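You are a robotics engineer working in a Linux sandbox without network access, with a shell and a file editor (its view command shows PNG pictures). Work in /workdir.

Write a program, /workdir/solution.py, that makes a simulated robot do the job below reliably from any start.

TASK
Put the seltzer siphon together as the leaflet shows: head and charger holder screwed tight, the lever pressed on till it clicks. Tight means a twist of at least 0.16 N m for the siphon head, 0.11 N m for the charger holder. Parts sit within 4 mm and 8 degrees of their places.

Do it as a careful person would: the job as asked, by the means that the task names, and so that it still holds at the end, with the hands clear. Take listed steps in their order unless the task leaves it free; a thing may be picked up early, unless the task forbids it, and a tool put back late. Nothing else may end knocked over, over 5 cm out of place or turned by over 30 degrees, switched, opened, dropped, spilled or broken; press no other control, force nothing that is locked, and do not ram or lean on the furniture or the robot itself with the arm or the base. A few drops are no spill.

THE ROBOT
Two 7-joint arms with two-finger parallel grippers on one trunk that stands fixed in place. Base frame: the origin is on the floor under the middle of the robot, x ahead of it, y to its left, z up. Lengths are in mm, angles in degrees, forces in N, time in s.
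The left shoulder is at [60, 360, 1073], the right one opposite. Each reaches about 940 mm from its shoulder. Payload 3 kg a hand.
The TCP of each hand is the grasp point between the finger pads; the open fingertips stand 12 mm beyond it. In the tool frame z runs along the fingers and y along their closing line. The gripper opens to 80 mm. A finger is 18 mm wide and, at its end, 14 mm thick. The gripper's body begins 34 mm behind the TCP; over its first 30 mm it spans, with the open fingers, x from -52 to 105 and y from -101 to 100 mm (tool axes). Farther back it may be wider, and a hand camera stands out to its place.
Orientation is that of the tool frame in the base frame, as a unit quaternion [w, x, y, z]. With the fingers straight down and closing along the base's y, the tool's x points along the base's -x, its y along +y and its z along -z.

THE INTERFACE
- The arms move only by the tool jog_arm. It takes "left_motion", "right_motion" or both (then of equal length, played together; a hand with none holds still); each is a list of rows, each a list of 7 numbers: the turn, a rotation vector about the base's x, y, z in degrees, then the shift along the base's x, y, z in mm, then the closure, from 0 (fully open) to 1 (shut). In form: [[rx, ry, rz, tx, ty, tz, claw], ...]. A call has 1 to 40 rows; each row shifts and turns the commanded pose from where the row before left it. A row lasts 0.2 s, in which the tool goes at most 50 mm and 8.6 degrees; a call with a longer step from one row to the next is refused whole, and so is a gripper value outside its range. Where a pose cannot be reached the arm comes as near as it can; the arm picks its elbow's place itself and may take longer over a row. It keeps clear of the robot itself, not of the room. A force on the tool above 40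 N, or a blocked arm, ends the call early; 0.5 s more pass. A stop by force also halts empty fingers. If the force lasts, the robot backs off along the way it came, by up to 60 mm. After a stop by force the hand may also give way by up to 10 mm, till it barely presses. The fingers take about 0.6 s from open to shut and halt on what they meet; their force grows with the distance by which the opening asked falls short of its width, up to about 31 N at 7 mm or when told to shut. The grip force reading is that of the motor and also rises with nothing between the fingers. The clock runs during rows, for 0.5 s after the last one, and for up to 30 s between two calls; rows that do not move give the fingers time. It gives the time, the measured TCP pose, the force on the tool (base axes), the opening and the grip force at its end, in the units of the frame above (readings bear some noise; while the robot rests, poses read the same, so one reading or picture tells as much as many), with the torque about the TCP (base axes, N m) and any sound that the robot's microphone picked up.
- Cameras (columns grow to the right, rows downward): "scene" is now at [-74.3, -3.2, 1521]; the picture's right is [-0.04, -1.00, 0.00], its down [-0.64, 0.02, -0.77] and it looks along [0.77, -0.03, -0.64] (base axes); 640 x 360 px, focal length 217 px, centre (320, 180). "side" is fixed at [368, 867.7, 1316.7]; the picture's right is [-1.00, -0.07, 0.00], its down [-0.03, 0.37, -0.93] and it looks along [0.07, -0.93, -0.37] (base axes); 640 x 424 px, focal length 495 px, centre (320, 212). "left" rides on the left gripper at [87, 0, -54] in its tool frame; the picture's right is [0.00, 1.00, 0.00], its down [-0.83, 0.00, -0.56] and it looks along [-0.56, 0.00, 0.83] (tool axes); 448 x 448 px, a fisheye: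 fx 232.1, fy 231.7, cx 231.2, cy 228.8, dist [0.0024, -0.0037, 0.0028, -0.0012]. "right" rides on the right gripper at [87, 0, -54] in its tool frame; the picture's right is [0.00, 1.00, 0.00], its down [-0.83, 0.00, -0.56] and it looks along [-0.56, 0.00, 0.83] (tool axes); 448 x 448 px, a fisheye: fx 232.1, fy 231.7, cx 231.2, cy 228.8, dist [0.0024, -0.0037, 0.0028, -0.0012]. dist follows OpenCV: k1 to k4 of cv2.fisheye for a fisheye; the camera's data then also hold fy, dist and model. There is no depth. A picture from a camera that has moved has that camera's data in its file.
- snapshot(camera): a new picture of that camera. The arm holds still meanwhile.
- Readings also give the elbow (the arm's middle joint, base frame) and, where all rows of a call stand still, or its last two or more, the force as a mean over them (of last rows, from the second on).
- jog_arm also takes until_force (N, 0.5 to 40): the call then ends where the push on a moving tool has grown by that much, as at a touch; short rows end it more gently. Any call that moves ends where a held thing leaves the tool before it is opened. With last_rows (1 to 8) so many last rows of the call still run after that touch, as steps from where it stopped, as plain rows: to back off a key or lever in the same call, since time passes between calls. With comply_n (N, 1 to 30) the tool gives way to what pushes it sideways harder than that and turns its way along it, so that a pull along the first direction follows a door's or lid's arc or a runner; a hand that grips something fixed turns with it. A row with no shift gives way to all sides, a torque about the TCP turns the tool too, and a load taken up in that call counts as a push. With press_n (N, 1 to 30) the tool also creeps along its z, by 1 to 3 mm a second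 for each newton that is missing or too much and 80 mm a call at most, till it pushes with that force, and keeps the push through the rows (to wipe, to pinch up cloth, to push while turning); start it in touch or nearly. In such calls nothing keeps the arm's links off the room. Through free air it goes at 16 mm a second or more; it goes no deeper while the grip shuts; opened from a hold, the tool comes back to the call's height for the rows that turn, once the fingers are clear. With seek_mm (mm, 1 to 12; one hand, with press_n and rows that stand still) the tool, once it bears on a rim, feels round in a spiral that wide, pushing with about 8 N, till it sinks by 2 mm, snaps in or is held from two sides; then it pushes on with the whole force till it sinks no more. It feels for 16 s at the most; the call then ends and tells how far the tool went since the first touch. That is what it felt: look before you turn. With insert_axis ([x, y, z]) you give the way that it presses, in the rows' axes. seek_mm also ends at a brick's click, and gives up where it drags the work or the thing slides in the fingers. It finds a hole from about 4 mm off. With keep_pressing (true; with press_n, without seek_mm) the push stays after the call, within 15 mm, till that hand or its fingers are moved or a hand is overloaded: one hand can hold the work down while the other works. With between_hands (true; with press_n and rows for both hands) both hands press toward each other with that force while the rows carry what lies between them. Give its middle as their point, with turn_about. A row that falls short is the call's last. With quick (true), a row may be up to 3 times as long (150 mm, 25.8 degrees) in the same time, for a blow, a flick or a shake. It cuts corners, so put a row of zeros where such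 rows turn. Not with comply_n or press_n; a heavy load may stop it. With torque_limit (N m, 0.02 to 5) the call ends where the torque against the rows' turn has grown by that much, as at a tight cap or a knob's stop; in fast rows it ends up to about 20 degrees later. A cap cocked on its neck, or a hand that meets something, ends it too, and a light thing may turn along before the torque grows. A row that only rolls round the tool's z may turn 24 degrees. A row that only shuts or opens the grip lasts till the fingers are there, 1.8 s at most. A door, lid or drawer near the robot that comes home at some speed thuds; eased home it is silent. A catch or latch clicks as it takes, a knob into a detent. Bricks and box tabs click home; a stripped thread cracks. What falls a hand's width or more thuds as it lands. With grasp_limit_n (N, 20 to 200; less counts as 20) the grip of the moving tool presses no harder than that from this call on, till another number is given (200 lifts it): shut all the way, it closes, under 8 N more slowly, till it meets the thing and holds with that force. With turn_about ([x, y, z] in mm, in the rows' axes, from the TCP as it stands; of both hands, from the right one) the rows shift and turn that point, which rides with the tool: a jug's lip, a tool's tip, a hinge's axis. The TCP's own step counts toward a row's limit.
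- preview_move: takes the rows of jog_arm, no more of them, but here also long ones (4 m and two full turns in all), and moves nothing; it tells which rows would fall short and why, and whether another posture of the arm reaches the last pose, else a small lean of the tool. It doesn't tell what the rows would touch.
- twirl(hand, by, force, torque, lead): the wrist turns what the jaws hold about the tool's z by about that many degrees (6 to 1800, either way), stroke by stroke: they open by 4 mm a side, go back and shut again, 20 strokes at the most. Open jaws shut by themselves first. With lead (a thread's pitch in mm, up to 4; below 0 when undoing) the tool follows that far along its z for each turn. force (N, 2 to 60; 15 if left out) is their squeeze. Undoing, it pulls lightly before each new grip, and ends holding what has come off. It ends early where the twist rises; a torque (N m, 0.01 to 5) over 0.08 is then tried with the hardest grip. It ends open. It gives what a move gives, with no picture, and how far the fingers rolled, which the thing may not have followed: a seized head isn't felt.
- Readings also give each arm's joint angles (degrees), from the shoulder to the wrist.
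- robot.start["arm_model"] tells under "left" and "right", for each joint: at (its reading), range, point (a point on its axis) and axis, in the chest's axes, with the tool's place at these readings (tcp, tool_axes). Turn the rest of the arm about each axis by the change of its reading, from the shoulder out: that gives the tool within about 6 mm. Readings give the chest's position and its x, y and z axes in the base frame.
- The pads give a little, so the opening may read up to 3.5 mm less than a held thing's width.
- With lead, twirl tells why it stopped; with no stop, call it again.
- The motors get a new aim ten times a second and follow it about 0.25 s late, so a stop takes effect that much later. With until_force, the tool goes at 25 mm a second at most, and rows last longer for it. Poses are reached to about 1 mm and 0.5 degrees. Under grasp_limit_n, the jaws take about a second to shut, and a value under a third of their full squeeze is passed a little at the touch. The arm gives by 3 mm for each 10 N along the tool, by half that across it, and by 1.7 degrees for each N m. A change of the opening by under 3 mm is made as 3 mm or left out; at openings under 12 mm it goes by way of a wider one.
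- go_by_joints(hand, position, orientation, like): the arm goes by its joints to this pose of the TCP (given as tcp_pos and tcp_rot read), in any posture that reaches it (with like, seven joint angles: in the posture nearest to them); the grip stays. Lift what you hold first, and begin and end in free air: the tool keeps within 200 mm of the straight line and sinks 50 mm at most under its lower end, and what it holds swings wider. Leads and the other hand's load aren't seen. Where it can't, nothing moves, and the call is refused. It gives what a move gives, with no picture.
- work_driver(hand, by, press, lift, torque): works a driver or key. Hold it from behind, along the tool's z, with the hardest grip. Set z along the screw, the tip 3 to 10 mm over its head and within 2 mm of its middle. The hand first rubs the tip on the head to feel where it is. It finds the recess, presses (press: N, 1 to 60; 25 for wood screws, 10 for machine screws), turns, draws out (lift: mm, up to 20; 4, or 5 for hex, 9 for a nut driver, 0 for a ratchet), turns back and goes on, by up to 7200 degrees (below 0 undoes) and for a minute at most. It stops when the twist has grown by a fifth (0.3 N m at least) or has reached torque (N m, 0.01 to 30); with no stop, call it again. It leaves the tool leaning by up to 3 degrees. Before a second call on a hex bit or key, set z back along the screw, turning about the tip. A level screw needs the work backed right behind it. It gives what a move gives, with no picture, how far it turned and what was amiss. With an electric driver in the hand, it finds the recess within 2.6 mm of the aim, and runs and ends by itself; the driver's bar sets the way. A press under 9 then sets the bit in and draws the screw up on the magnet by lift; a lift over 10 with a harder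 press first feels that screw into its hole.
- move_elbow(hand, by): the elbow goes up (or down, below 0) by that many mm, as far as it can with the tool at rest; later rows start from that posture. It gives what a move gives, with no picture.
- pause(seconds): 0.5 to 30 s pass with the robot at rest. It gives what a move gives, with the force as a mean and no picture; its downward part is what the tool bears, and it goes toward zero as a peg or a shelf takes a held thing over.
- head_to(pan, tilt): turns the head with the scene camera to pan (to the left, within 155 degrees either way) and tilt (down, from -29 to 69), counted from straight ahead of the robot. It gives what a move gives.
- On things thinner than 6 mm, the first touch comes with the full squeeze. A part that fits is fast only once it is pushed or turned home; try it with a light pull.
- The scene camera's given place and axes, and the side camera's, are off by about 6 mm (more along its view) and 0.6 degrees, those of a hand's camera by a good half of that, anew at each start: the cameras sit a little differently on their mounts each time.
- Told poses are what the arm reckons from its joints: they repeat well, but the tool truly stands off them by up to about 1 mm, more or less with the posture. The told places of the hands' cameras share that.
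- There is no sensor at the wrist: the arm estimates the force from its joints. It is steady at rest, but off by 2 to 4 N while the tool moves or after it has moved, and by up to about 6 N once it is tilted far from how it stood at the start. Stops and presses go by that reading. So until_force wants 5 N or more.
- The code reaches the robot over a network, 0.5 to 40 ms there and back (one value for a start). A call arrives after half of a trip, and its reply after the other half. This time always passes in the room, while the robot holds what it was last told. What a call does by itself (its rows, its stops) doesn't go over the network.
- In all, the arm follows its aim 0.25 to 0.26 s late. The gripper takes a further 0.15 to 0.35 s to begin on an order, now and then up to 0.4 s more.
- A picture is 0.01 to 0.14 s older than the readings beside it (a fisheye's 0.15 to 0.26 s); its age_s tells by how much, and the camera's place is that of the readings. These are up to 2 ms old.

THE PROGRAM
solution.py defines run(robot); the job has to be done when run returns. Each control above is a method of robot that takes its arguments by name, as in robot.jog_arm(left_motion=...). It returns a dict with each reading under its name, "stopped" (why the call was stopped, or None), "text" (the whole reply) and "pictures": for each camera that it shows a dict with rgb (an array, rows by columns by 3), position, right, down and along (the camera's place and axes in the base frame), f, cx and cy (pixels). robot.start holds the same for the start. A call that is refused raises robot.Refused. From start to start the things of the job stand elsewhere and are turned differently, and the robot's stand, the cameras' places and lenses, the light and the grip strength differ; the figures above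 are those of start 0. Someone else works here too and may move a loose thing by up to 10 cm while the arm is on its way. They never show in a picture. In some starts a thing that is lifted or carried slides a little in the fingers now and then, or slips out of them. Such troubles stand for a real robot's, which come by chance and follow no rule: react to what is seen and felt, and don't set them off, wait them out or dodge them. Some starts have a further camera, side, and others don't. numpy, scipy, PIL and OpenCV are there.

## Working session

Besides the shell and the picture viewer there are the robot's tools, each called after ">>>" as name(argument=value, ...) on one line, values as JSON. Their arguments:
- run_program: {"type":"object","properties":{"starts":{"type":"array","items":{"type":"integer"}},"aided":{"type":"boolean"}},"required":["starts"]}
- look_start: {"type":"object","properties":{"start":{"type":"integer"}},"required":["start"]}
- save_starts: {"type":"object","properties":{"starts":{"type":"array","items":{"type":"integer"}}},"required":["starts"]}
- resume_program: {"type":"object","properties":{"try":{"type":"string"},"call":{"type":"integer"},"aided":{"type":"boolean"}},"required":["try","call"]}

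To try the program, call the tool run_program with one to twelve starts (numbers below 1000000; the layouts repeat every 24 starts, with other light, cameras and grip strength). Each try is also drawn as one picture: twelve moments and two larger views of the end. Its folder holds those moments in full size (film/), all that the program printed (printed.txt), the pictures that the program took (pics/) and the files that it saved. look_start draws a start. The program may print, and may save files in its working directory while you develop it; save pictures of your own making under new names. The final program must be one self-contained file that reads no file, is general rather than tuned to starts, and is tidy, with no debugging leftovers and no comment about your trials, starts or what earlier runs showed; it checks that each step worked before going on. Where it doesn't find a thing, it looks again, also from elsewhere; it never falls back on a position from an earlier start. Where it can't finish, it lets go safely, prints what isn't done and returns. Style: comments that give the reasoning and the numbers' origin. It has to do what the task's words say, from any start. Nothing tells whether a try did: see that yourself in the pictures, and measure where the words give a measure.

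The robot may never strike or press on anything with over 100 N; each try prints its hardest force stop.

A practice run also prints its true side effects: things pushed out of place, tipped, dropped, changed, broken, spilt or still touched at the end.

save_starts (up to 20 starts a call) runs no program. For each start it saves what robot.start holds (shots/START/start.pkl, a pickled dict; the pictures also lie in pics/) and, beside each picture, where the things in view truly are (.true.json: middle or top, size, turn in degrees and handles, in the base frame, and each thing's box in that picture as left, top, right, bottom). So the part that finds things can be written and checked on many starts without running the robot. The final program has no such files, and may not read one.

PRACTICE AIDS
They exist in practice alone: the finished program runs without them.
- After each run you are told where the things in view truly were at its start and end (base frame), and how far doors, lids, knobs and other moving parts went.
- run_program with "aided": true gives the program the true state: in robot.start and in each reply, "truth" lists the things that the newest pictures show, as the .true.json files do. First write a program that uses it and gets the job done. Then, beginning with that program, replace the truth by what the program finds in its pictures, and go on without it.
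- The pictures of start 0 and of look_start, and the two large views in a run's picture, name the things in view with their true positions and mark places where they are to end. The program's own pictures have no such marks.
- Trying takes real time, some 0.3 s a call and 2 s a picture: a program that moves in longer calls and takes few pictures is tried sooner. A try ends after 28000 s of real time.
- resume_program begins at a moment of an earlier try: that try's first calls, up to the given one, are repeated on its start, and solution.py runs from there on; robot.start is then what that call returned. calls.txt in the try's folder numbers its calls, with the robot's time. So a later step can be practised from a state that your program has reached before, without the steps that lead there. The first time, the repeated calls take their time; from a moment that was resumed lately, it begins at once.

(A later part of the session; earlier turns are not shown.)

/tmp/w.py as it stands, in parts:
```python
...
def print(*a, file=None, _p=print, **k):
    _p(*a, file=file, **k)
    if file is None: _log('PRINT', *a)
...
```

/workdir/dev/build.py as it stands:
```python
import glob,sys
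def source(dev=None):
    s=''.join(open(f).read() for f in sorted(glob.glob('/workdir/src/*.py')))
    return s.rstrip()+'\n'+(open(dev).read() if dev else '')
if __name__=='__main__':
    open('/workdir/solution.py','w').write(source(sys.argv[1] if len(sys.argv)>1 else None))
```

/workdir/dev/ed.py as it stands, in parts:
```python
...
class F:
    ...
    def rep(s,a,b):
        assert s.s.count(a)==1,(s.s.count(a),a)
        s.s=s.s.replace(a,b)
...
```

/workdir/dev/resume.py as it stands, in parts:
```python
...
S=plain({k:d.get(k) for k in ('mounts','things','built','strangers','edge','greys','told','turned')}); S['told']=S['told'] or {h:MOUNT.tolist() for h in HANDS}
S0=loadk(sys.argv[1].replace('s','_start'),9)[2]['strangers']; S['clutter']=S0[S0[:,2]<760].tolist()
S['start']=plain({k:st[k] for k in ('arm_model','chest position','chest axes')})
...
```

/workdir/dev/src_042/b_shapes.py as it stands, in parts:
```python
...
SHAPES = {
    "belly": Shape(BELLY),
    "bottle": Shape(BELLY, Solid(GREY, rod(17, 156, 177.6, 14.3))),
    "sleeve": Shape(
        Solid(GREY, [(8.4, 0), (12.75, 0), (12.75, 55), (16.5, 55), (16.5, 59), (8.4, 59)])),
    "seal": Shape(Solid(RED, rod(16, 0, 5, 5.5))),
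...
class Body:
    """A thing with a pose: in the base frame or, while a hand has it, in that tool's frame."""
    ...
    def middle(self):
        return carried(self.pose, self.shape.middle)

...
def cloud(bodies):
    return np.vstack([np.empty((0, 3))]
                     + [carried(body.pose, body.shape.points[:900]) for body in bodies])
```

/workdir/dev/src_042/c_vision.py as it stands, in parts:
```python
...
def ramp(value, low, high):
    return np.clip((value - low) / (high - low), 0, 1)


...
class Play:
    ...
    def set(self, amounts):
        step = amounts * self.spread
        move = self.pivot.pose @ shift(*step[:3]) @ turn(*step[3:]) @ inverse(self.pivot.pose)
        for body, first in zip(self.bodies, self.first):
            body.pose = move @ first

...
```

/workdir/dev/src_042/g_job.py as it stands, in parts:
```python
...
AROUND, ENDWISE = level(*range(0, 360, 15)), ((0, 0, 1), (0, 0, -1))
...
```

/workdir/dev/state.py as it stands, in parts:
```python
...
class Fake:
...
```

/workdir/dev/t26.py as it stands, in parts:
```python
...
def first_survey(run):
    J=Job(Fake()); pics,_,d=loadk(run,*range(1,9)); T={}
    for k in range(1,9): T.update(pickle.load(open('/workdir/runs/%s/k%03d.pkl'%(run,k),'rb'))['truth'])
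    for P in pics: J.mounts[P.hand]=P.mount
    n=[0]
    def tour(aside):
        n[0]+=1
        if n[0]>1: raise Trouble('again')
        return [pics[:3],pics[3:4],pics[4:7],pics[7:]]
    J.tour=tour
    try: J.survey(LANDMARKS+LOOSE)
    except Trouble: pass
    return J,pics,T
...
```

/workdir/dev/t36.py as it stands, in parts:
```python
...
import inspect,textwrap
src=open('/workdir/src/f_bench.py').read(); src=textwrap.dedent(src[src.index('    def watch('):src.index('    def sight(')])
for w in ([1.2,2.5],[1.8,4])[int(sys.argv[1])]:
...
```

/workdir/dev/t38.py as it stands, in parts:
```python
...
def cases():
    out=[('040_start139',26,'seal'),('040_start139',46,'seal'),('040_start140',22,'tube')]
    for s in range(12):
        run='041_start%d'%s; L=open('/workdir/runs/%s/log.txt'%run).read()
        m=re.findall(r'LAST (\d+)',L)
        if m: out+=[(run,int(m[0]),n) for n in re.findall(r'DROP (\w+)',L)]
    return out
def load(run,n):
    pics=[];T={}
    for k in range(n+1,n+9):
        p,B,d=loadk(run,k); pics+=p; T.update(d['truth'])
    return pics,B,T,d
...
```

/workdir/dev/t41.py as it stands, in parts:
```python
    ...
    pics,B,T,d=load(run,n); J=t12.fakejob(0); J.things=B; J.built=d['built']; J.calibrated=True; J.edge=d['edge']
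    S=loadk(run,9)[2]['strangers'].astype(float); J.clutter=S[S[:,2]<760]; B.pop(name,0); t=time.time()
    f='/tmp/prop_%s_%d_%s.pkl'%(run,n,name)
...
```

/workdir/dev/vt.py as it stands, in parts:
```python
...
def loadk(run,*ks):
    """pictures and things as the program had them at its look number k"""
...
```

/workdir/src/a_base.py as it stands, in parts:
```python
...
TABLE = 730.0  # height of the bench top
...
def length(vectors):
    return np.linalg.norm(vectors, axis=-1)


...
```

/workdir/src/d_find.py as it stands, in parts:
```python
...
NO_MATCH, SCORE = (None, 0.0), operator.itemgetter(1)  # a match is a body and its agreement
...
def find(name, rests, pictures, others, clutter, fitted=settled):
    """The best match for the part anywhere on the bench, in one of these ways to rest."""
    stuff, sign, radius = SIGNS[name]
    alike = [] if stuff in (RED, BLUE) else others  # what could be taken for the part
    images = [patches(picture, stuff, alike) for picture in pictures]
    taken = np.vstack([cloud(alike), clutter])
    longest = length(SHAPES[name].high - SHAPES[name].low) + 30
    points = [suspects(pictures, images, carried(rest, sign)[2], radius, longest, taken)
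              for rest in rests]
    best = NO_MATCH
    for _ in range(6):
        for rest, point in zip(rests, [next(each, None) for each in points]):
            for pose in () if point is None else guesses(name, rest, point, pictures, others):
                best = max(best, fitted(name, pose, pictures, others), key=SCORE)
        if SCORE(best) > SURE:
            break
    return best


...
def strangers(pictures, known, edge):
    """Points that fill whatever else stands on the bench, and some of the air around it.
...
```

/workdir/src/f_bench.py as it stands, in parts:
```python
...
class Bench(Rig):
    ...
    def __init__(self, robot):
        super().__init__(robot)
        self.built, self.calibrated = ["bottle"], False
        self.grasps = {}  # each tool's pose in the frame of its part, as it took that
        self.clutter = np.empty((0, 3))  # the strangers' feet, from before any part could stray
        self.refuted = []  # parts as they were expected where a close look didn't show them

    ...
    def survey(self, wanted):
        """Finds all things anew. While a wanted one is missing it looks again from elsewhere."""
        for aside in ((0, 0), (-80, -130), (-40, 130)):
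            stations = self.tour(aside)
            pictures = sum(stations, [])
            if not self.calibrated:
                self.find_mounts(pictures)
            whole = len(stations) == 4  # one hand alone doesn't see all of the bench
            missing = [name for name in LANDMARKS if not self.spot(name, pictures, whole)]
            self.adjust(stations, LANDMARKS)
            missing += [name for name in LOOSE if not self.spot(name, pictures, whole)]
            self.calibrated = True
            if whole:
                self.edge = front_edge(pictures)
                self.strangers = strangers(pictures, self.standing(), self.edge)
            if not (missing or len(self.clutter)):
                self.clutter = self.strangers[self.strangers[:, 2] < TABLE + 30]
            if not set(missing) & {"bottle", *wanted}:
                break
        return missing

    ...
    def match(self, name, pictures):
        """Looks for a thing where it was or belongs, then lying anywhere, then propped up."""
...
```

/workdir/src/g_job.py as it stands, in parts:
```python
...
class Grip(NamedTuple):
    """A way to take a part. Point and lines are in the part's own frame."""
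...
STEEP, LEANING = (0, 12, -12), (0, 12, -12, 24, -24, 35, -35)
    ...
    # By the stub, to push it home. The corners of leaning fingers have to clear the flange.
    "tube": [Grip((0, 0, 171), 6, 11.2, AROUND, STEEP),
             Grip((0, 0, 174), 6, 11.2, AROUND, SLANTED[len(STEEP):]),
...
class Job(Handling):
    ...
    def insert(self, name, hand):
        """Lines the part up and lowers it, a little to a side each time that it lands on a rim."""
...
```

View /workdir/runs/044_start4/film.png

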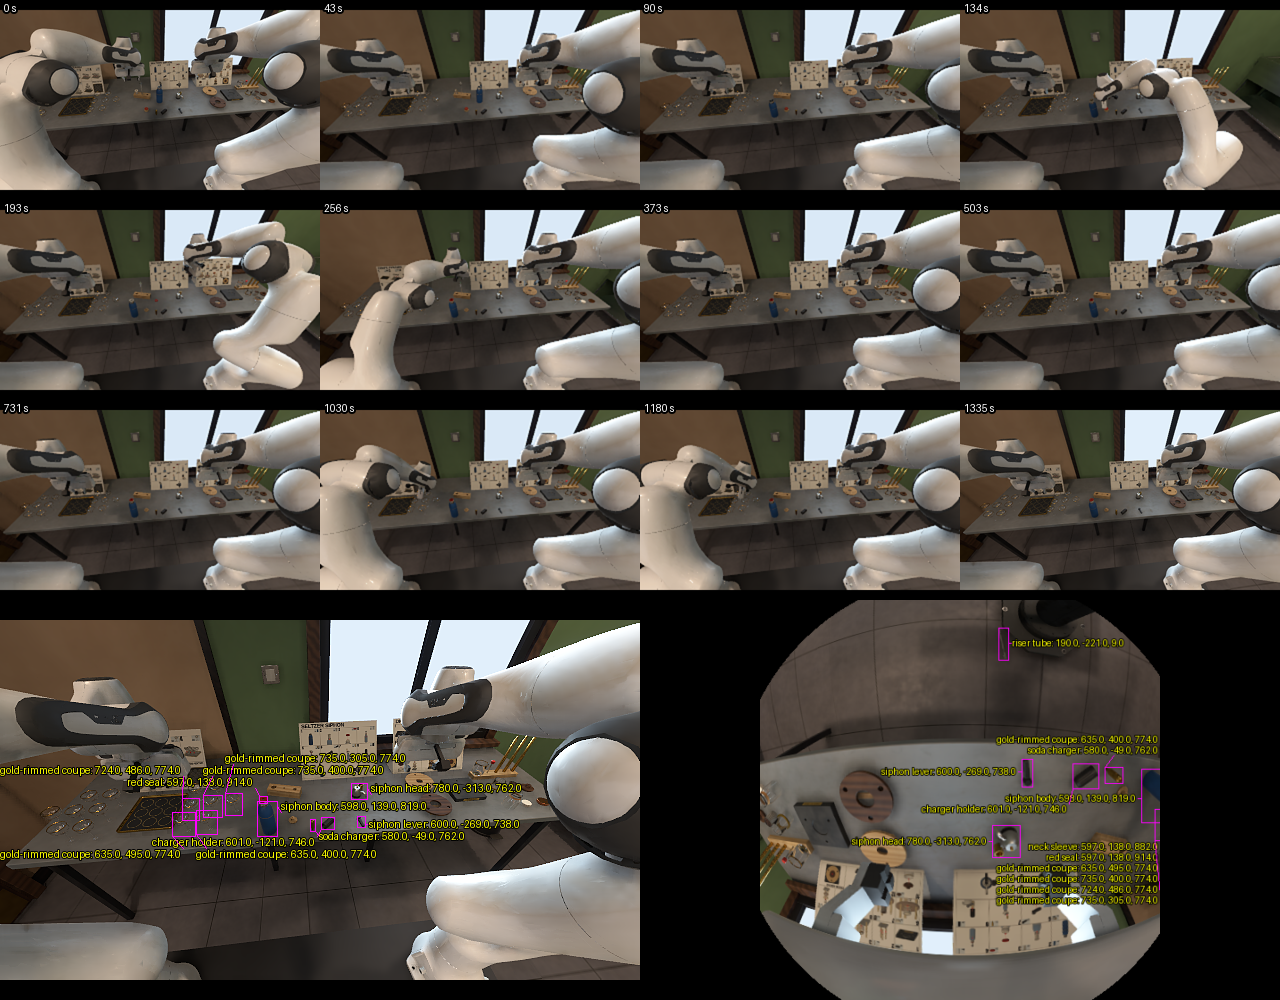

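```bash
cd /workdir/dev; cat > t49.py <<'E'
from t38 import *
def share(b,S): 
    d=KDTree(S).query(cloud([b])[:300])[0]; return [round(float((d<r).mean()),2) for r in (7,14,25)]
C={'head': (19, 14, 32.3), 'lever': (-21.5, 0, 8.5)}
true=[];false=[]
for run in sorted(glob.glob('/workdir/runs/03[4-9]*_start*/')+glob.glob('/workdir/runs/04*_start*/')):
    run=run.split('/')[-2]
    try: L=open('/workdir/runs/%s/log.txt'%run).read(); S=pickle.load(open('/workdir/runs/%s/k009.pkl'%run,'rb'))['strangers'].astype(float)
    except Exception: continue
    if not len(S): continue
    seen=set()
    for k,rest in re.findall(r'survey k(\d+) (.*)',L):
        try: d=pickle.load(open('/workdir/runs/%s/k%03d.pkl'%(run,int(k)+1),'rb'))
        except Exception: continue
        for n,e in re.findall(r'(\w+) err\[([^]]*)\]',rest):
            if n in d['built'] or n not in d['things'] or d['things'][n][1]: continue
            b=Body(SHAPES[n],d['things'][n][0]); key=(n,*(b.middle//15))
            if key in seen: continue
            seen.add(key); e=length(np.array(e.split(),float))
            (true if e<25 else false).append((share(b,S),run[1:].replace('_start','s'),k,n,b.middle[:2].round().tolist()))
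print(len(true)); [print(x) for x in sorted(true,key=lambda x:-sum(x[0]))[:10]]; print('false'); [print(x) for x in false]
E
python3 t49.py
```

```text
698
([0.31, 0.54, 0.92], '34s111', '31', 'holder', [872.0, 115.0])
([0.15, 0.26, 0.69], '35s14', '35', 'head', [747.0, -424.0])
([0.07, 0.28, 0.5], '34s110', '35', 'head', [802.0, -139.0])
([0.01, 0.25, 0.58], '35s110', '8', 'holder', [679.0, 36.0])
([0.01, 0.24, 0.58], '34s110', '8', 'holder', [679.0, 36.0])
([0.01, 0.23, 0.59], '35s110', '8', 'head', [798.0, -134.0])
([0.01, 0.18, 0.55], '39s134', '8', 'holder', [678.0, 37.0])
([0.02, 0.2, 0.43], '34s110', '8', 'head', [798.0, -134.0])
([0.0, 0.08, 0.54], '42s147', '8', 'charger', [879.0, -132.0])
([0.0, 0.02, 0.43], '43s3', '8', 'charger', [882.0, -134.0])
false
([0.0, 0.0, 0.0], '34s110', '49', 'head', [687.0, -258.0])
([0.87, 1.0, 1.0], '34s111', '47', 'head', [969.0, -725.0])
([0.44, 0.53, 0.55], '34s117', '66', 'tube', [961.0, -601.0])
([0.08, 0.16, 0.29], '40s139', '54', 'tube', [781.0, 581.0])
([0.88, 0.97, 1.0], '40s140', '30', 'tube', [666.0, -595.0])
([0.84, 0.96, 1.0], '40s140', '48', 'tube', [708.0, -543.0])
([0.0, 0.0, 0.0], '40s140', '66', 'tube', [469.0, -573.0])
([0.57, 0.79, 1.0], '43s0', '20', 'sleeve', [899.0, 520.0])
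([0.59, 0.84, 1.0], '43s0', '38', 'sleeve', [901.0, 522.0])
([0.56, 0.62, 0.67], '44s4', '49', 'tube', [636.0, 440.0])
([0.14, 0.56, 0.71], '44s4', '66', 'tube', [660.0, 456.0])
([0.38, 0.57, 0.69], '44s4', '83', 'tube', [657.0, 447.0])
([0.33, 0.6, 0.79], '44s4', '118', 'tube', [688.0, 465.0])
([0.39, 0.6, 0.8], '44s4', '135', 'tube', [685.0, 465.0])
([0.43, 0.76, 0.86], '44s4', '152', 'tube', [851.0, 547.0])
```

```bash
cd /workdir/dev; python3 - <<'E'
import sys; sys.path.insert(0,'/workdir/dev')
from ed import F
with F('src/g_job.py') as f:
    f.rep('Grip((0, 0, 171), 6, 11.2, AROUND, STEEP)','Grip((0, 0, 174), 3, 11.2, AROUND, STEEP)')
with F('src/d_find.py') as f:
    f.rep('''    taken = np.vstack([cloud(alike), clutter])
''','''    taken, crowd = np.vstack([cloud(alike), clutter[clutter[:, 2] < TABLE + 30]]), KDTree(clutter)
''')
    f.rep('''                best = max(best, fitted(name, pose, pictures, others), key=SCORE)
''','''                body, score = fitted(name, pose, pictures, others)
                amid = np.mean(crowd.query(cloud([body])[:100])[0] < 14)
                best = max(best, (body, score - 0.35 * ramp(amid, 0.3, 0.5)), key=SCORE)
''')
    f.rep('''in one of these ways to rest."""
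    stuff''','''in one of these ways to rest.

    Glassware has edges enough to suit any outline, so a match amid the clutter counts less.
    """
    stuff''')
with F('src/f_bench.py') as f:
    f.rep("self.clutter = self.strangers[self.strangers[:, 2] < TABLE + 30]","self.clutter = self.strangers")
    f.rep("# the strangers' feet, from before any part could stray","# the strangers from before any part could stray")
E
sed -i 's/J.clutter=S\[S\[:,2\]<760\]/J.clutter=S/' t40.py t41.py; sed -i "s/S0\[S0\[:,2\]<760\].tolist()/S0.tolist()/" resume.py
cat > t50.py <<'E'
from t38 import *
from state import Fake
for run,n,name in [('043_start0',12,'sleeve'),('044_start4',33,'tube'),('044_start4',41,'tube'),('044_start4',58,'tube'),('044_start4',110,'tube'),('044_start4',144,'tube')][int(sys.argv[1])::2]:
    pics,B,T,d=load(run,n); J=Job(Fake()); J.things=B; J.built=d['built']; J.calibrated=True; B.pop(name,0)
    J.clutter=loadk(run,9)[2]['strangers'].astype(float); t=time.time()
    b,s=J.match(name,pics); print(run,n,b and b.middle,s,time.time()-t)
E
./par.sh t50.py; ./par.sh t40.py | cut -c1-170
```

```text
043_start0 12 None 0.0 6.558518648147583
044_start4 41 None 0.0 73.26050615310669
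044_start4 110 [675.28 590.27 739.38] 0.4508237841000975 76.79835057258606
044_start4 33 None 0.0 80.30179762840271
044_start4 58 None 0.0 72.04860854148865
044_start4 144 [792.36 455.17 739.38] 0.42807100806034265 79.04735064506531
Still running in the background as job /tmp/bash_jobs.1000/cf1181bf5843 (pid 14661).
```

```bash
tail -n +7 /tmp/bash_jobs.1000/cf1181bf5843/stdout; cd /workdir; cp -r src dev/src_045; python3 dev/build.py; wc solution.py; awk 'length>100' solution.py; grep -n -i "print(\|open(\|pickle\|truth\|trial\b\|start [0-9]\|run [0-9]\|debug\|TODO" solution.py | cut -c1-130; python3 - <<'E'
import ast,re,collections
s=open('/workdir/solution.py').read(); t=ast.parse(s)
names=collections.Counter(re.findall(r'[A-Za-z_]\w*',s))
for n in ast.walk(t):
    for k in ([n.name] if isinstance(n,(ast.FunctionDef,ast.ClassDef)) else [n.id] if isinstance(n,ast.Name) and isinstance(n.ctx,ast.Store) else [n.attr] if isinstance(n,ast.Attribute) and isinstance(n.ctx,ast.Store) else [a.asname or a.name for a in n.names] if isinstance(n,(ast.Import,ast.ImportFrom)) else []):
        if names[k]<2: print('unused',k)
    if isinstance(n,ast.FunctionDef):
        used={x.id for x in ast.walk(n) if isinstance(x,ast.Name) and isinstance(x.ctx,ast.Load)}
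        for v in {a.arg for a in n.args.args}|{x.id for x in ast.walk(n) if isinstance(x,ast.Name) and isinstance(x.ctx,ast.Store)}:
            if v not in used and v not in('self','_'): print('unused in',n.name,v)
E
```

```text
6_start124 51 bot 1.05 rac 1.05 hol 1.03 cha 0.96 4s
0_start139 26 bot 1.02 rac 0.98 [820. 108.] sea 0.92 tub 0.89 hea 0.82 hol 1.08 cha 1.07 lev 1.00 6s
0_start139 46 bot 1.00 rac 0.93 [826. 127.] sea 0.96 E5 tub 0.71 hea 0.82 hol 1.08 cha 1.06 lev 0.99 10s
1_start0 14 bot 0.79 rac 0.99 sea 0.94 tub 0.78 sle 1.04 hea 0.86 hol 1.07 cha 1.07 lev 0.93 10s
1_start10 12 bot 0.85 rac 1.01 sea 0.96 E4 tub 0.87 sle 0.98 hea 0.81 hol 0.46 ? E985 cha 1.03 lev 1.03 7s
1_start2 12 bot 0.90 rac 0.98 sea 0.94 tub 0.75 sle 1.00 hea 0.74 hol 1.07 cha 1.03 lev 0.90 39s
1_start4 14 bot 0.90 rac 0.97 sea 0.88 tub 0.82 sle 1.03 hea 0.81 hol 1.07 cha 1.03 lev 0.64 E4 23s
1_start6 14 bot 0.82 rac 1.04 sea 0.96 tub 0.82 sle 0.87 hea 0.85 hol 1.07 cha 1.05 lev 1.06 8s
1_start8 14 bot 0.93 rac 0.86 sea 0.97 tub 0.79 sle 1.07 hea MISS hol 0.96 cha 1.06 lev 0.97 24s
6_start126 39 bot 1.06 rac 1.04 hol 1.07 cha 1.00 lev 0.92 7s
0_start139 36 bot 1.02 rac 0.92 [826. 127.] sea 0.99 tub 0.72 hea 0.78 hol 1.07 cha 1.06 lev 1.01 40s
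0_start140 22 bot 0.91 rac 1.05 tub 0.72 hea 0.79 hol 1.09 cha 1.05 lev 1.05 109s
1_start1 14 bot 0.82 rac 0.94 sea 0.97 tub 0.83 sle 1.05 hea 0.77 hol 0.85 cha 1.03 lev 1.01 46s
1_start11 14 bot 0.86 rac 0.97 sea 0.92 tub 0.80 sle 1.04 hea 0.80 hol 1.09 cha 0.94 lev 1.05 8s
1_start3 14 bot 0.93 rac 0.95 sea 0.95 tub 0.82 sle 1.06 hea 0.83 hol 1.08 cha 0.96 lev 1.00 23s
1_start5 14 bot 0.78 rac 1.01 sea 0.95 tub 0.77 sle 1.03 hea 0.56 E4 hol 0.99 cha 0.87 lev 0.99 35s
1_start7 14 bot 0.88 rac 0.99 sea 0.95 tub 0.80 sle 1.06 hea 0.79 hol 1.07 cha 1.06 lev 0.91 37s
1_start9 12 bot 0.85 rac 0.91 sea 0.99 tub 0.68 sle 1.00 hea 0.63 hol 1.05 cha 1.03 lev 0.94 103s
  2186  13569 110011 solution.py
1381:            trial = Body(body.shape, pose, body.hand)
1384:                search(pictures, lambda _, trial=trial: [trial],
1385:                       Play([trial], [9, 0, 16, 0, 6, 0], pivot), others, 3000)
1386:            fit(pictures, [trial], [Play([trial], [1.2, 0.3, 2, 0.3, 1.5, 2], pivot)], others,
1388:            across = length((inverse(trial.pose) - grasp)[:2, 3])
1389:            doubt = ramp(across, 1, 6) * ramp(agreement(pictures[1:], trial, others), SURE, FOUND)
1390:            score = agreement(pictures, trial, others) - 0.05 * slack - 0.2 * doubt
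1392:                best, most = trial.pose, score
2149:                print(f"{name}: {trouble}")
2160:                print(f"The hands aren't clear: {trouble}")
2184:        print(f"Giving up: {error!r}")
2186:    print("Not done: " + "; ".join(to_do) if to_do else "The siphon is put together.")
unused run
```

```bash
cd /workdir; ls runs/044_start8 | grep -v "^k[0-9]"; sed -n '1,3p;200,202p' runs/044_start8/calls.txt | cut -c1-400; ls runs/044_start8/pics | tail -3; df -h /workdir | tail -1; grep -n '#\|"""' solution.py | grep -i "was \|were \|found that\|showed\|earlier\|seen in\|tried\|practice" | cut -c1-140
```

```text
calls.txt
film
film.png
log.txt
pics
printed.txt
reads.txt
solution.py
1 1.0 s jog_arm
2 2.7 s jog_arm
3 3.8 s jog_arm
200 398.5 s jog_arm
201 400.4 s jog_arm
202 400.4 s snapshot
466_left.png
467_right.json
467_right.png
/dev/vda        252G   13G   69G  16% /
322:    """A hand camera's picture, with the poses that both tools had when it was taken."""
1162:        self.refuted = []  # parts as they were expected where a close look didn't show them
1238:        """Looks for a thing where it was or belongs, then lying anywhere, then propped up."""
1254:            # At first a part is as it was laid out, since nothing can have fallen yet.
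1788:# Where a part is tried when it lands on a rim. The fits leave about 1 mm of play.
```

```bash
cd /workdir; ls; wc -l src/*.py solution.py; grep -n "trial" src/*.py; grep -n "def stroke" -A70 src/g_job.py | head -220
```

```text
__pycache__
dev
pics
runs
shots
solution.py
src
start0
   100 src/a_base.py
   176 src/b_shapes.py
   285 src/c_vision.py
   229 src/d_find.py
   350 src/e_arm.py
   256 src/f_bench.py
   790 src/g_job.py
  2186 solution.py
  4372 total
src/f_bench.py:241:            trial = Body(body.shape, pose, body.hand)
src/f_bench.py:244:                search(pictures, lambda _, trial=trial: [trial],
src/f_bench.py:245:                       Play([trial], [9, 0, 16, 0, 6, 0], pivot), others, 3000)
src/f_bench.py:246:            fit(pictures, [trial], [Play([trial], [1.2, 0.3, 2, 0.3, 1.5, 2], pivot)], others,
src/f_bench.py:248:            across = length((inverse(trial.pose) - grasp)[:2, 3])
src/f_bench.py:249:            doubt = ramp(across, 1, 6) * ramp(agreement(pictures[1:], trial, others), SURE, FOUND)
src/f_bench.py:250:            score = agreement(pictures, trial, others) - 0.05 * slack - 0.2 * doubt
src/f_bench.py:252:                best, most = trial.pose, score
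401:def stroke_poses(name, hand, pose):
402-    """The tool's poses along the clockwise stroke that suits the wrist's span best."""
403-    tools = grasps(SCREW_GRIPS[name], pose)
404-    middle = heading(pose[:3, 3] - SHOULDERS[hand]) - 45 * SIDE[hand]
405-    first = tools[abs(spots_of(tools, hand)[:, 3] - middle - 95).argmin()]
406-    return np.array([first @ turn(z=by) for by in np.linspace(0, 190, 7)])
407-
408-
409-class Job(Handling):
410-    def __init__(self, robot):
411-        super().__init__(robot)
412-        self.turned, self.vain_searches = {"head": 0.0, "holder": 0.0}, 0
413-
414-    def hold_for(self, name, place):
415-        """The best way to hold the bottle at this place while the other hand screws the part."""
416-        seat, best = place @ inverse(self.things["bottle"].pose) @ self.seat(name), Plan()
417-        with self.without(self.siphon):
418-            holds = self.picks([Body(SHAPES["bottle"], place)], [HOLD])
419-        for hold in holds:
420-            if hold.cost < best.cost:
421-                arm, tool = self.arms[hold.hand], place @ hold.grasp
422-                holding = arm.balls(arm.reach(tool[None])[0][0], tool, HOLD.width)
423-                arm = self.arms[OTHER[hold.hand]]
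424-                tools = stroke_poses(name, arm.hand, seat)
425-                tools = np.concatenate([tools, shift(z=45) @ tools])
426-                joints, cost = arm.reach(tools)
427-                cost += jostling(arm.balls(joints, tools, SCREW_GRIPS[name].opening), holding)
428-                if hold.cost + cost.max() < min(best.cost, BARRED):
429-                    best = hold._replace(cost=hold.cost + cost.max())
430-        return best
431-
432-    def blocking(self, name, points):
433-        """What it costs to take a part while the siphon stands at each of the points."""
434-        radius = 60 if SEATS[name].base == "head" else 31  # with the spout, or the bottle alone
435-        least = np.full(len(points), 30.0)
436-        with self.without(self.siphon):
437-            picks = self.picks([self.things[name]], GRIPS[name])
438-        for hand, grip in {(pick.hand, pick.grip) for pick in picks}:
439-            own = [pick for pick in picks if (pick.hand, pick.grip) == (hand, grip)]
440-            tools = self.things[name].pose @ np.array([pick.grasp for pick in own])
441-            arm = self.arms[hand]
442-            for pick, balls in zip(own, arm.balls(arm.reach(tools)[0], tools, grip.opening)):
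443-                balls = balls[balls[:, 2] - balls[:, 3] < TABLE + 260]
444-                room = (cdist(points[:, :2], balls[:, :2]) - balls[:, 3]).min(1) - radius
445-                least = np.minimum(least, pick.cost + crowding(room) + 2 * (not grip.final))
446-        return least
447-
448-    def make_room(self, name, staying=0.0):
449-        """Moves the bottle, if need be, to where both hands can work on it and round it."""
450-        bottle = self.things[name]
451-        points, costs = self.spots(name, 100)
452-        costs += sum(self.blocking(part, points) for part in SEATS
453-                     if self.things.get(part) in self.standing(*self.siphon))
454-        costs[0] += staying
455-        costs[1:] += 3 + length(points[1:] - points[0]) / 200
456-        chosen = np.argsort(costs)[:12]
457-        places = np.array([shift(*points[n] - points[0]) @ bottle.pose for n in chosen])
458-        screwed = "holder" if "holder" in self.built else "head"
459-        costs = costs[chosen] + [self.hold_for(screwed, place).cost / 2 for place in places]
460-        if chosen[costs.argmin()] != 0:
461-            grips = GRIPS[name][:2 if len(self.built) == 1 else 1]  # the neck is free only at first
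462-            turns = 1 if screwed == "holder" else 8  # the holder stands off the bottle's axis
463-            places = np.concatenate([all_round(place, 360 // turns) for place in places])
464-            plan = self.plan(name, bottle.pose, grips, places, 15, extra=np.repeat(costs, turns))
465-            if plan.cost == np.inf:
466-                raise Trouble("the bottle can't be brought to a free place")
467-            self.lift(name, plan)
468-            self.set_down(name, plan)
469-            self.confirm(name, plan.hand)
470-            self.park(plan.hand)
471-
--
677:    def stroke(self, name, hand):
678-        """Grips the part, turns it by 190 degrees at most and lets go. Tells whether it's tight."""
679-        grip, pose = SCREW_GRIPS[name], self.things[name].pose
680-        self.close_on(name, hand, grip, inverse(pose) @ stroke_poses(name, hand, pose)[0])
681-        idle = borne = self.twist(hand)
682-        for _ in range(2):
683-            # The stop comes 0.25 s late, so the end of the thread is met slowly.
684-            step = 6 if self.turned[name] + 95 < THREAD - 45 else 2.4
685-            if self.roll(name, hand, 95, step, press_n=4, torque_limit=0.42):
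686-                for _ in range(6):  # a stop takes the load off, and may be the reading's noise
687-                    self.roll(name, hand, 1.5, 1, rest=2)
688-                    borne = self.twist(hand)
689-                    if borne - idle > TIGHT + 0.1:
690-                        break
691-                break
692-        if borne == idle:
693-            self.rise(hand, 2)  # takes the push off, or the hand would drop as it opens
694-        self.grip(hand, grip.opening)
695-        # The reading's error depends on the posture, so the twist is what goes on letting go.
696-        tight = min(borne - idle, borne - self.twist(hand)) > TIGHT
697-        self.draw_back(hand)
698-        return tight
699-
700-    def check(self, name):
701-        """Looks the siphon over from two sides: nothing may stand proud or askew."""
702-        pictures = self.view(name)
703-        for part in self.built[1:]:
704-            if part in self.things and not self.sits(part, pictures):
705-                raise Trouble(f"the {part} doesn't sit in its place")
706-
707-    def free_hands(self, name, keeping):
708-        """Draws both hands back, the upper one first. The part is kept or laid down."""
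709-        for hand in sorted(HANDS, key=lambda each: -self.pose(each)[2, 3]):
710-            load = [each for each in ("bottle", name) if self.things.get(each) in self.held(hand)]
711-            if self.has_hold(hand):
712-                self.draw_back(hand)
713-                if "bottle" in load:
714-                    self.put_aside("bottle")
715-            else:
716-                if load and self.retreats[hand] is None:
717-                    self.retreats[hand] = shift(*approach(self.grips[hand], self.pose(hand)))
718-                self.let_go(hand)
719-                if "bottle" in load:
720-                    self.rest_on_bench("bottle")
721-                elif load:
722-                    del self.things[name]
723-        self.park_both()
724-        if any(map(self.held, HANDS)) and not keeping:
725-            self.put_aside(name)
726-            self.park_both()
727-            del self.things[name]  # it may lie otherwise than it seemed to in the fingers
728-
729-    def recover(self, name, keeping):
730-        """Gets the hands clear and looks at the bench anew."""
731-        self.free_hands(name, keeping)
732-        missing = self.survey([name] if self.calibrated else LANDMARKS + LOOSE)
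733-        self.vain_searches += name in missing or "bottle" in missing
734-        if "bottle" in missing:
735-            raise Trouble("the bottle is nowhere to be seen")
736-        if name in missing:
737-            # From above, a part that has fallen into its seat is hard to tell.
738-            self.things[name] = Body(SHAPES[name], shift(z=SEATS[name].rest) @ self.seat(name))
739-        elif name != "bottle" and not self.on_siphon(name):
740-            self.make_room("bottle", staying=-6)
741-
742-    def attempt(self, step, name):
743-        """Tries a step till it works: with a new look each time, a new grip every second time."""
744-        self.vain_searches = 0
745-        for tries in range(8):
746-            try:
747-                if tries or name not in self.things:
```

```bash
cd /workdir; sed -n 228,256p src/f_bench.py; sed -n 470,790p src/g_job.py
```

```text
    def follow_slide(self, pictures, body):
        """Fits a part in the hand to the pictures, and returns their agreement.

        Between the pads a part can slide and swing, but not shift from one to the other.
        Its weight draws it along its own axis. A slide across that is believed only if the
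        side view bears it out, since the hand's own camera can hardly tell it.
        """
        others, best, most = self.standing(), body.pose, 0.0
        grasp = self.grasps[body.hand]
        starts = [(0, body.pose), (0, inverse(grasp))]
        starts += [(1, turn(y=swing) @ inverse(grasp)) for swing in (0, 9, -9, 20, -20, 35, -35)]
        for slack, pose in starts:
            trial = Body(body.shape, pose, body.hand)
            pivot = turn(y=math.degrees(math.atan2(pose[0, 2], pose[2, 2])))
            if slack:
                search(pictures, lambda _, trial=trial: [trial],
                       Play([trial], [9, 0, 16, 0, 6, 0], pivot), others, 3000)
            fit(pictures, [trial], [Play([trial], [1.2, 0.3, 2, 0.3, 1.5, 2], pivot)], others,
                (4, 2, 2))
            across = length((inverse(trial.pose) - grasp)[:2, 3])
            doubt = ramp(across, 1, 6) * ramp(agreement(pictures[1:], trial, others), SURE, FOUND)
            score = agreement(pictures, trial, others) - 0.05 * slack - 0.2 * doubt
            if score > most:
                best, most = trial.pose, score
            if slack and most > SURE:
                break
        body.pose = best
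        return most
            self.park(plan.hand)

    def seat(self, name, pose=None):
        """The part's place on the siphon. All but the lever keep the turn that they come with."""
        place = self.things[SEATS[name].base].pose @ shift(*SEATS[name].point)
        if name == "lever" or pose is None:
            return place
        return shift(*place[:3, 3]) @ turn(z=heading(pose[:3, 0]))

    def fetch(self, name):
        """Gets the part into a hand and over its seat. Returns that hand."""
        lift = SEATS[name].stops[0] + CLEAR
        for moves_left in (3, 2, 1, 0):
            body = self.things[name]
            seats = all_round(self.seat(name), 360 if name == "lever" else 20)
            plan = (self.placing(self.holding(name), seats, lift, self.siphon) if body.hand else
                    self.plan(name, body.pose, FINAL_GRIPS[name], seats, lift, self.siphon))
            if body.hand or plan.cost < 12 or not moves_left:
                break
            detour = self.detour(name, seats, lift)
            if detour.cost + 3 >= plan.cost:
                break
            self.lift(name, detour)
            self.set_down(name, detour)
            self.park(detour.hand)
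        if plan.cost == np.inf:
            if body.hand:
                self.put_aside(name)
            raise Trouble(f"no hand can put the {name} on")
        if not body.hand:
            self.lift(name, plan)
        self.carry(name, shift(z=lift) @ plan.place)
        return plan.hand

    def height(self, name):
        """How far the part is above its seat."""
        body = self.things[name]
        pose = self.pose(body.hand) @ body.pose if body.hand else body.pose
        return pose[2, 3] - self.seat(name)[2, 3]

    def line_up(self, name, hand, within, aside=(0, 0)):
        """Looks and corrects till the part hangs straight over its seat."""
        body = self.things[name]
        for looks in range(5):
            self.check_hold(hand)
            self.sight(hand, body)
            pose = self.pose(hand) @ body.pose
            goal = shift(*aside, self.height(name)) @ self.seat(name, pose)
            if self.slide(hand, goal @ inverse(body.pose), 5, 2):
                break
            if length(goal[:3, 3] - pose[:3, 3]) < within + 0.3 * looks:
                return
        raise Trouble(f"the {name} can't be lined up")

    def insert(self, name, hand):
        """Lines the part up and lowers it, a little to a side each time that it lands on a rim."""
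        stops = SEATS[name].stops
        lower = {"tube": self.push_tube, "lever": self.push_lever}.get(name, self.lay_on)
        for aside in PECKS:
            for stop in stops:
                self.line_up(name, hand, 5)
                if self.rise(hand, stop - self.height(name), 4, until_force=8, rest=2):
                    raise Trouble(f"the {name} met something above its seat")
            self.line_up(name, hand, 1, aside)
            if lower(name, hand):
                return
            self.rise(hand, stops[0] + CLEAR - self.height(name), 8, rest=2)
        raise Trouble(f"the {name} doesn't go down to its seat")

    def lay_on(self, name, hand):
        """Lowers the part gently. Like the two pushes, it tells whether the part has entered."""
        room = tip_height(self.pose(hand), self.opening(hand)) - self.seat(name)[2, 3]
        self.sink(hand, np.clip(room - SEATS[name].rim, 1, self.height(name) + overshoot(TOUCH)))
        return self.height(name) < SEATS[name].entered

    def push_tube(self, name, hand):
        """Pushes the tube through the seal in one go, and draws both to the bottle's middle.

        Where the seal lay far to a side, only a second push gets the tube into the sleeve.
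        """
        for _ in range(2):
            self.sink(hand, self.height(name) + overshoot(PUSH), PUSH)
            stub = carried(self.pose(hand) @ self.things[name].pose, SHAPES[name].top)
            self.slide(hand, shift(*self.seat("seal")[:2, 3] - stub[:2]) @ self.pose(hand), 2)
            if self.height(name) < SEATS[name].entered:
                self.things["seal"].pose = self.seat("seal")
                return True
        return False

    def push_lever(self, name, hand):
        """Sets the lever on its pin and looks before it pushes: a miss could upset the siphon."""
        self.sink(hand, self.height(name) - 3)  # to just short of the catch
        self.sight(hand, self.things[name])
        pose = self.pose(hand) @ self.things[name].pose
        x, y, z = (pose - self.seat(name))[:3, 3]
        if math.hypot(x, y) > 2.5 or z > SEATS[name].entered or lean(pose) > 8:
            return False
        self.sink(hand, z + overshoot(PUSH), PUSH)
        return True

    def bring(self, name):
        """Takes the part to its seat and lets go of it. Returns the hand, which is above it."""
        hand, body, stop = self.fetch(name), self.things[name], SEATS[name].stops[0]
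        self.watch(OTHER[hand], self.seat(name)[:3, 3] + stop * UP, self.height(name))
        above, self.heard = self.pose(hand), ""
        try:
            self.insert(name, hand)
        finally:
            self.retreats[hand] = shift(z=(above - self.pose(hand))[2, 3])
        self.retreats[hand] = shift(*-50 * self.pose(hand)[:3, 2])
        self.let_go(hand)
        body.pose = shift(z=SEATS[name].rest) @ self.seat(name, body.pose)
        return hand

    def press_lever(self, hand):
        """Presses on the hub with the shut fingertips, harder than the pads could hold it."""
        lever, aim = self.things["lever"], [self.things["lever"], *self.siphon]
        tools = all_round(tool_pose(carried(lever.pose, lever.shape.top + (15 + 12) * UP)))
        costs = self.rate(hand, tools, 0, aim) + length(turn_between(self.pose(hand), tools)) / 90
        self.closure[hand] = 1.0
        self.travel(hand, tools[costs.argmin()], aim, rest=2)
        self.retreats[hand] = shift(z=45)
        self.sink(hand, 15 + overshoot(PUSH + 2), PUSH + 2)
        self.draw_back(hand)
        self.grip(hand, 80)
        if not self.clicked:
            raise Trouble("the lever didn't click")

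    def sits(self, name, pictures, height=0.0):
        """Whether the pictures show the part on its seat, at this height.

        A fit holds a part more exactly than a picture tells, so it is then taken to be right
        there. Only the seal lies loose, and may be off to a side.
        """
        body, others, point = self.things[name], self.standing(), SHAPES[name].top
        spread = [11, 11, 1, 0, 0, 0] if name == "seal" else [2, 2, 4, 0, 0, 14 * (name == "lever")]
        search(pictures, lambda _: [body], Play([body], spread), others, 1500)
        fit(pictures, [body], [Play([body], [2, 2, 2, 1, 1, 3], shift(*carried(body.pose, point)))],
            others, (3, 2))
        if agreement(pictures, body, others) < STILL_THERE:
            if name not in self.built:
                del self.things[name]
            raise Trouble(f"the {name} isn't to be seen on the siphon")
        due = shift(z=height) @ self.seat(name, body.pose)
        if name == "seal":
            due[:2, 3] = body.pose[:2, 3]
        x, y, z = carried(body.pose, point) - carried(due, point)
        if math.hypot(x, y, max(z, 0)) > 3.8 or length(turn_between(due, body.pose)) > 7:
            return False
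        body.pose = due
        return True

    def view(self, name):
        """Pictures of the part's seat from two sides."""
        for hand in HANDS:
            self.watch(hand, carried(self.seat(name), SHAPES[name].top))
        return self.sight("left")

    def put(self, name):
        rest, hand = SEATS[name].rest, "left"
        # After a trouble the part may be there already. A lever that has clicked has to stay,
        # since a pull on it would lift the siphon.
        caught = name == "lever" and self.clicked
        if not (self.on_siphon(name) and (caught or self.sits(name, self.view(name), rest))):
            self.park_both()
            hand = self.bring(name)
        if name == "lever":
            if not self.clicked:
                self.press_lever(hand)
        elif not self.sits(name, self.sight(hand), rest):
            raise Trouble(f"the {name} doesn't sit in its place")
        self.built.append(name)
        for hidden in {"head": ("sleeve", "seal", "tube"), "holder": ("charger",)}.get(name, ()):
            del self.things[hidden]

    @property
    def clicked(self):
        return "snap" in self.heard or "click" in self.heard

    def screw(self, name):
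        """One hand holds the bottle and the other turns the part, stroke by stroke."""
        bottle = self.things["bottle"]
        if self.hold_for(name, bottle.pose).cost == np.inf:
            self.make_room("bottle", staying=np.inf)
        hold = self.hold_for(name, bottle.pose)
        if hold.cost == np.inf:
            raise Trouble("the bottle can't be held where it stands")
        self.close_on("bottle", hold.hand, HOLD, hold.grasp)
        if not any(self.stroke(name, OTHER[hold.hand]) for _ in range(7)):
            raise Trouble(f"the {name} doesn't get tight")
        self.park(OTHER[hold.hand])
        self.let_go(hold.hand)

    def twist(self, hand):
        """The twist between the two hands, counted against clockwise turning."""
        return (self.now[hand + "_moment"][2] - self.now[OTHER[hand] + "_moment"][2]) / 2

    def roll(self, name, hand, by, step, **options):
        """Turns the gripped part clockwise, by step a row. Returns why it stopped."""
        before, body = self.pose(hand), self.things[name]
        stopped = self.slide(hand, before @ turn(z=by), swing=step, **options)
        done = -turn_between(before, self.pose(hand))[2]
        self.turned[name] += done
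        lead = min(done / THREAD * SEATS[name].rest, self.height(name))
        body.pose = body.pose @ turn(z=-done) @ shift(z=-lead)
        return stopped

    def stroke(self, name, hand):
        """Grips the part, turns it by 190 degrees at most and lets go. Tells whether it's tight."""
        grip, pose = SCREW_GRIPS[name], self.things[name].pose
        self.close_on(name, hand, grip, inverse(pose) @ stroke_poses(name, hand, pose)[0])
        idle = borne = self.twist(hand)
        for _ in range(2):
            # The stop comes 0.25 s late, so the end of the thread is met slowly.
            step = 6 if self.turned[name] + 95 < THREAD - 45 else 2.4
            if self.roll(name, hand, 95, step, press_n=4, torque_limit=0.42):
                for _ in range(6):  # a stop takes the load off, and may be the reading's noise
                    self.roll(name, hand, 1.5, 1, rest=2)
                    borne = self.twist(hand)
                    if borne - idle > TIGHT + 0.1:
                        break
                break
        if borne == idle:
            self.rise(hand, 2)  # takes the push off, or the hand would drop as it opens
        self.grip(hand, grip.opening)
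        # The reading's error depends on the posture, so the twist is what goes on letting go.
        tight = min(borne - idle, borne - self.twist(hand)) > TIGHT
        self.draw_back(hand)
        return tight

    def check(self, name):
        """Looks the siphon over from two sides: nothing may stand proud or askew."""
        pictures = self.view(name)
        for part in self.built[1:]:
            if part in self.things and not self.sits(part, pictures):
                raise Trouble(f"the {part} doesn't sit in its place")

    def free_hands(self, name, keeping):
        """Draws both hands back, the upper one first. The part is kept or laid down."""
        for hand in sorted(HANDS, key=lambda each: -self.pose(each)[2, 3]):
            load = [each for each in ("bottle", name) if self.things.get(each) in self.held(hand)]
            if self.has_hold(hand):
                self.draw_back(hand)
                if "bottle" in load:
                    self.put_aside("bottle")
            else:
                if load and self.retreats[hand] is None:
                    self.retreats[hand] = shift(*approach(self.grips[hand], self.pose(hand)))
                self.let_go(hand)
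                if "bottle" in load:
                    self.rest_on_bench("bottle")
                elif load:
                    del self.things[name]
        self.park_both()
        if any(map(self.held, HANDS)) and not keeping:
            self.put_aside(name)
            self.park_both()
            del self.things[name]  # it may lie otherwise than it seemed to in the fingers

    def recover(self, name, keeping):
        """Gets the hands clear and looks at the bench anew."""
        self.free_hands(name, keeping)
        missing = self.survey([name] if self.calibrated else LANDMARKS + LOOSE)
        self.vain_searches += name in missing or "bottle" in missing
        if "bottle" in missing:
            raise Trouble("the bottle is nowhere to be seen")
        if name in missing:
            # From above, a part that has fallen into its seat is hard to tell.
            self.things[name] = Body(SHAPES[name], shift(z=SEATS[name].rest) @ self.seat(name))
        elif name != "bottle" and not self.on_siphon(name):
            self.make_room("bottle", staying=-6)

    def attempt(self, step, name):
        """Tries a step till it works: with a new look each time, a new grip every second time."""
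        self.vain_searches = 0
        for tries in range(8):
            try:
                if tries or name not in self.things:
                    self.recover(name, keeping=tries % 2)
                self.park_both()
                step(self, name)
                return True
            except (Trouble, self.robot.Refused) as trouble:
                print(f"{name}: {trouble}")
            if self.vain_searches > 2:
                break
        return False

    def leave(self, name):
        """Lays down what a hand still has and takes both hands away."""
        for _ in range(2):
            try:
                return self.free_hands(name, keeping=False)
            except (Trouble, self.robot.Refused) as trouble:
                print(f"The hands aren't clear: {trouble}")


STEPS = {
    "stand the body in the clear": (Job.make_room, "bottle"),
    "put the sleeve in": (Job.put, "sleeve"),
    "lay the seal on": (Job.put, "seal"),
    "push the riser tube in": (Job.put, "tube"),
    "set the head on": (Job.put, "head"),
    "screw the head tight": (Job.screw, "head"),
    "press the lever on": (Job.put, "lever"),
    "put the charger in": (Job.put, "charger"),
    "set the holder on": (Job.put, "holder"),
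    "screw the holder tight": (Job.screw, "holder"),
    "see that all sits in its place": (Job.check, "lever"),
}


def run(robot):
    job, to_do = Job(robot), list(STEPS)
    try:
        while to_do and job.attempt(*STEPS[to_do[0]]):
            to_do.pop(0)
    except Exception as error:  # whatever the reason, the hands have to let go
        print(f"Giving up: {error!r}")
    job.leave(STEPS[to_do[0]][1] if to_do else "bottle")
    print("Not done: " + "; ".join(to_do) if to_do else "The siphon is put together.")
```

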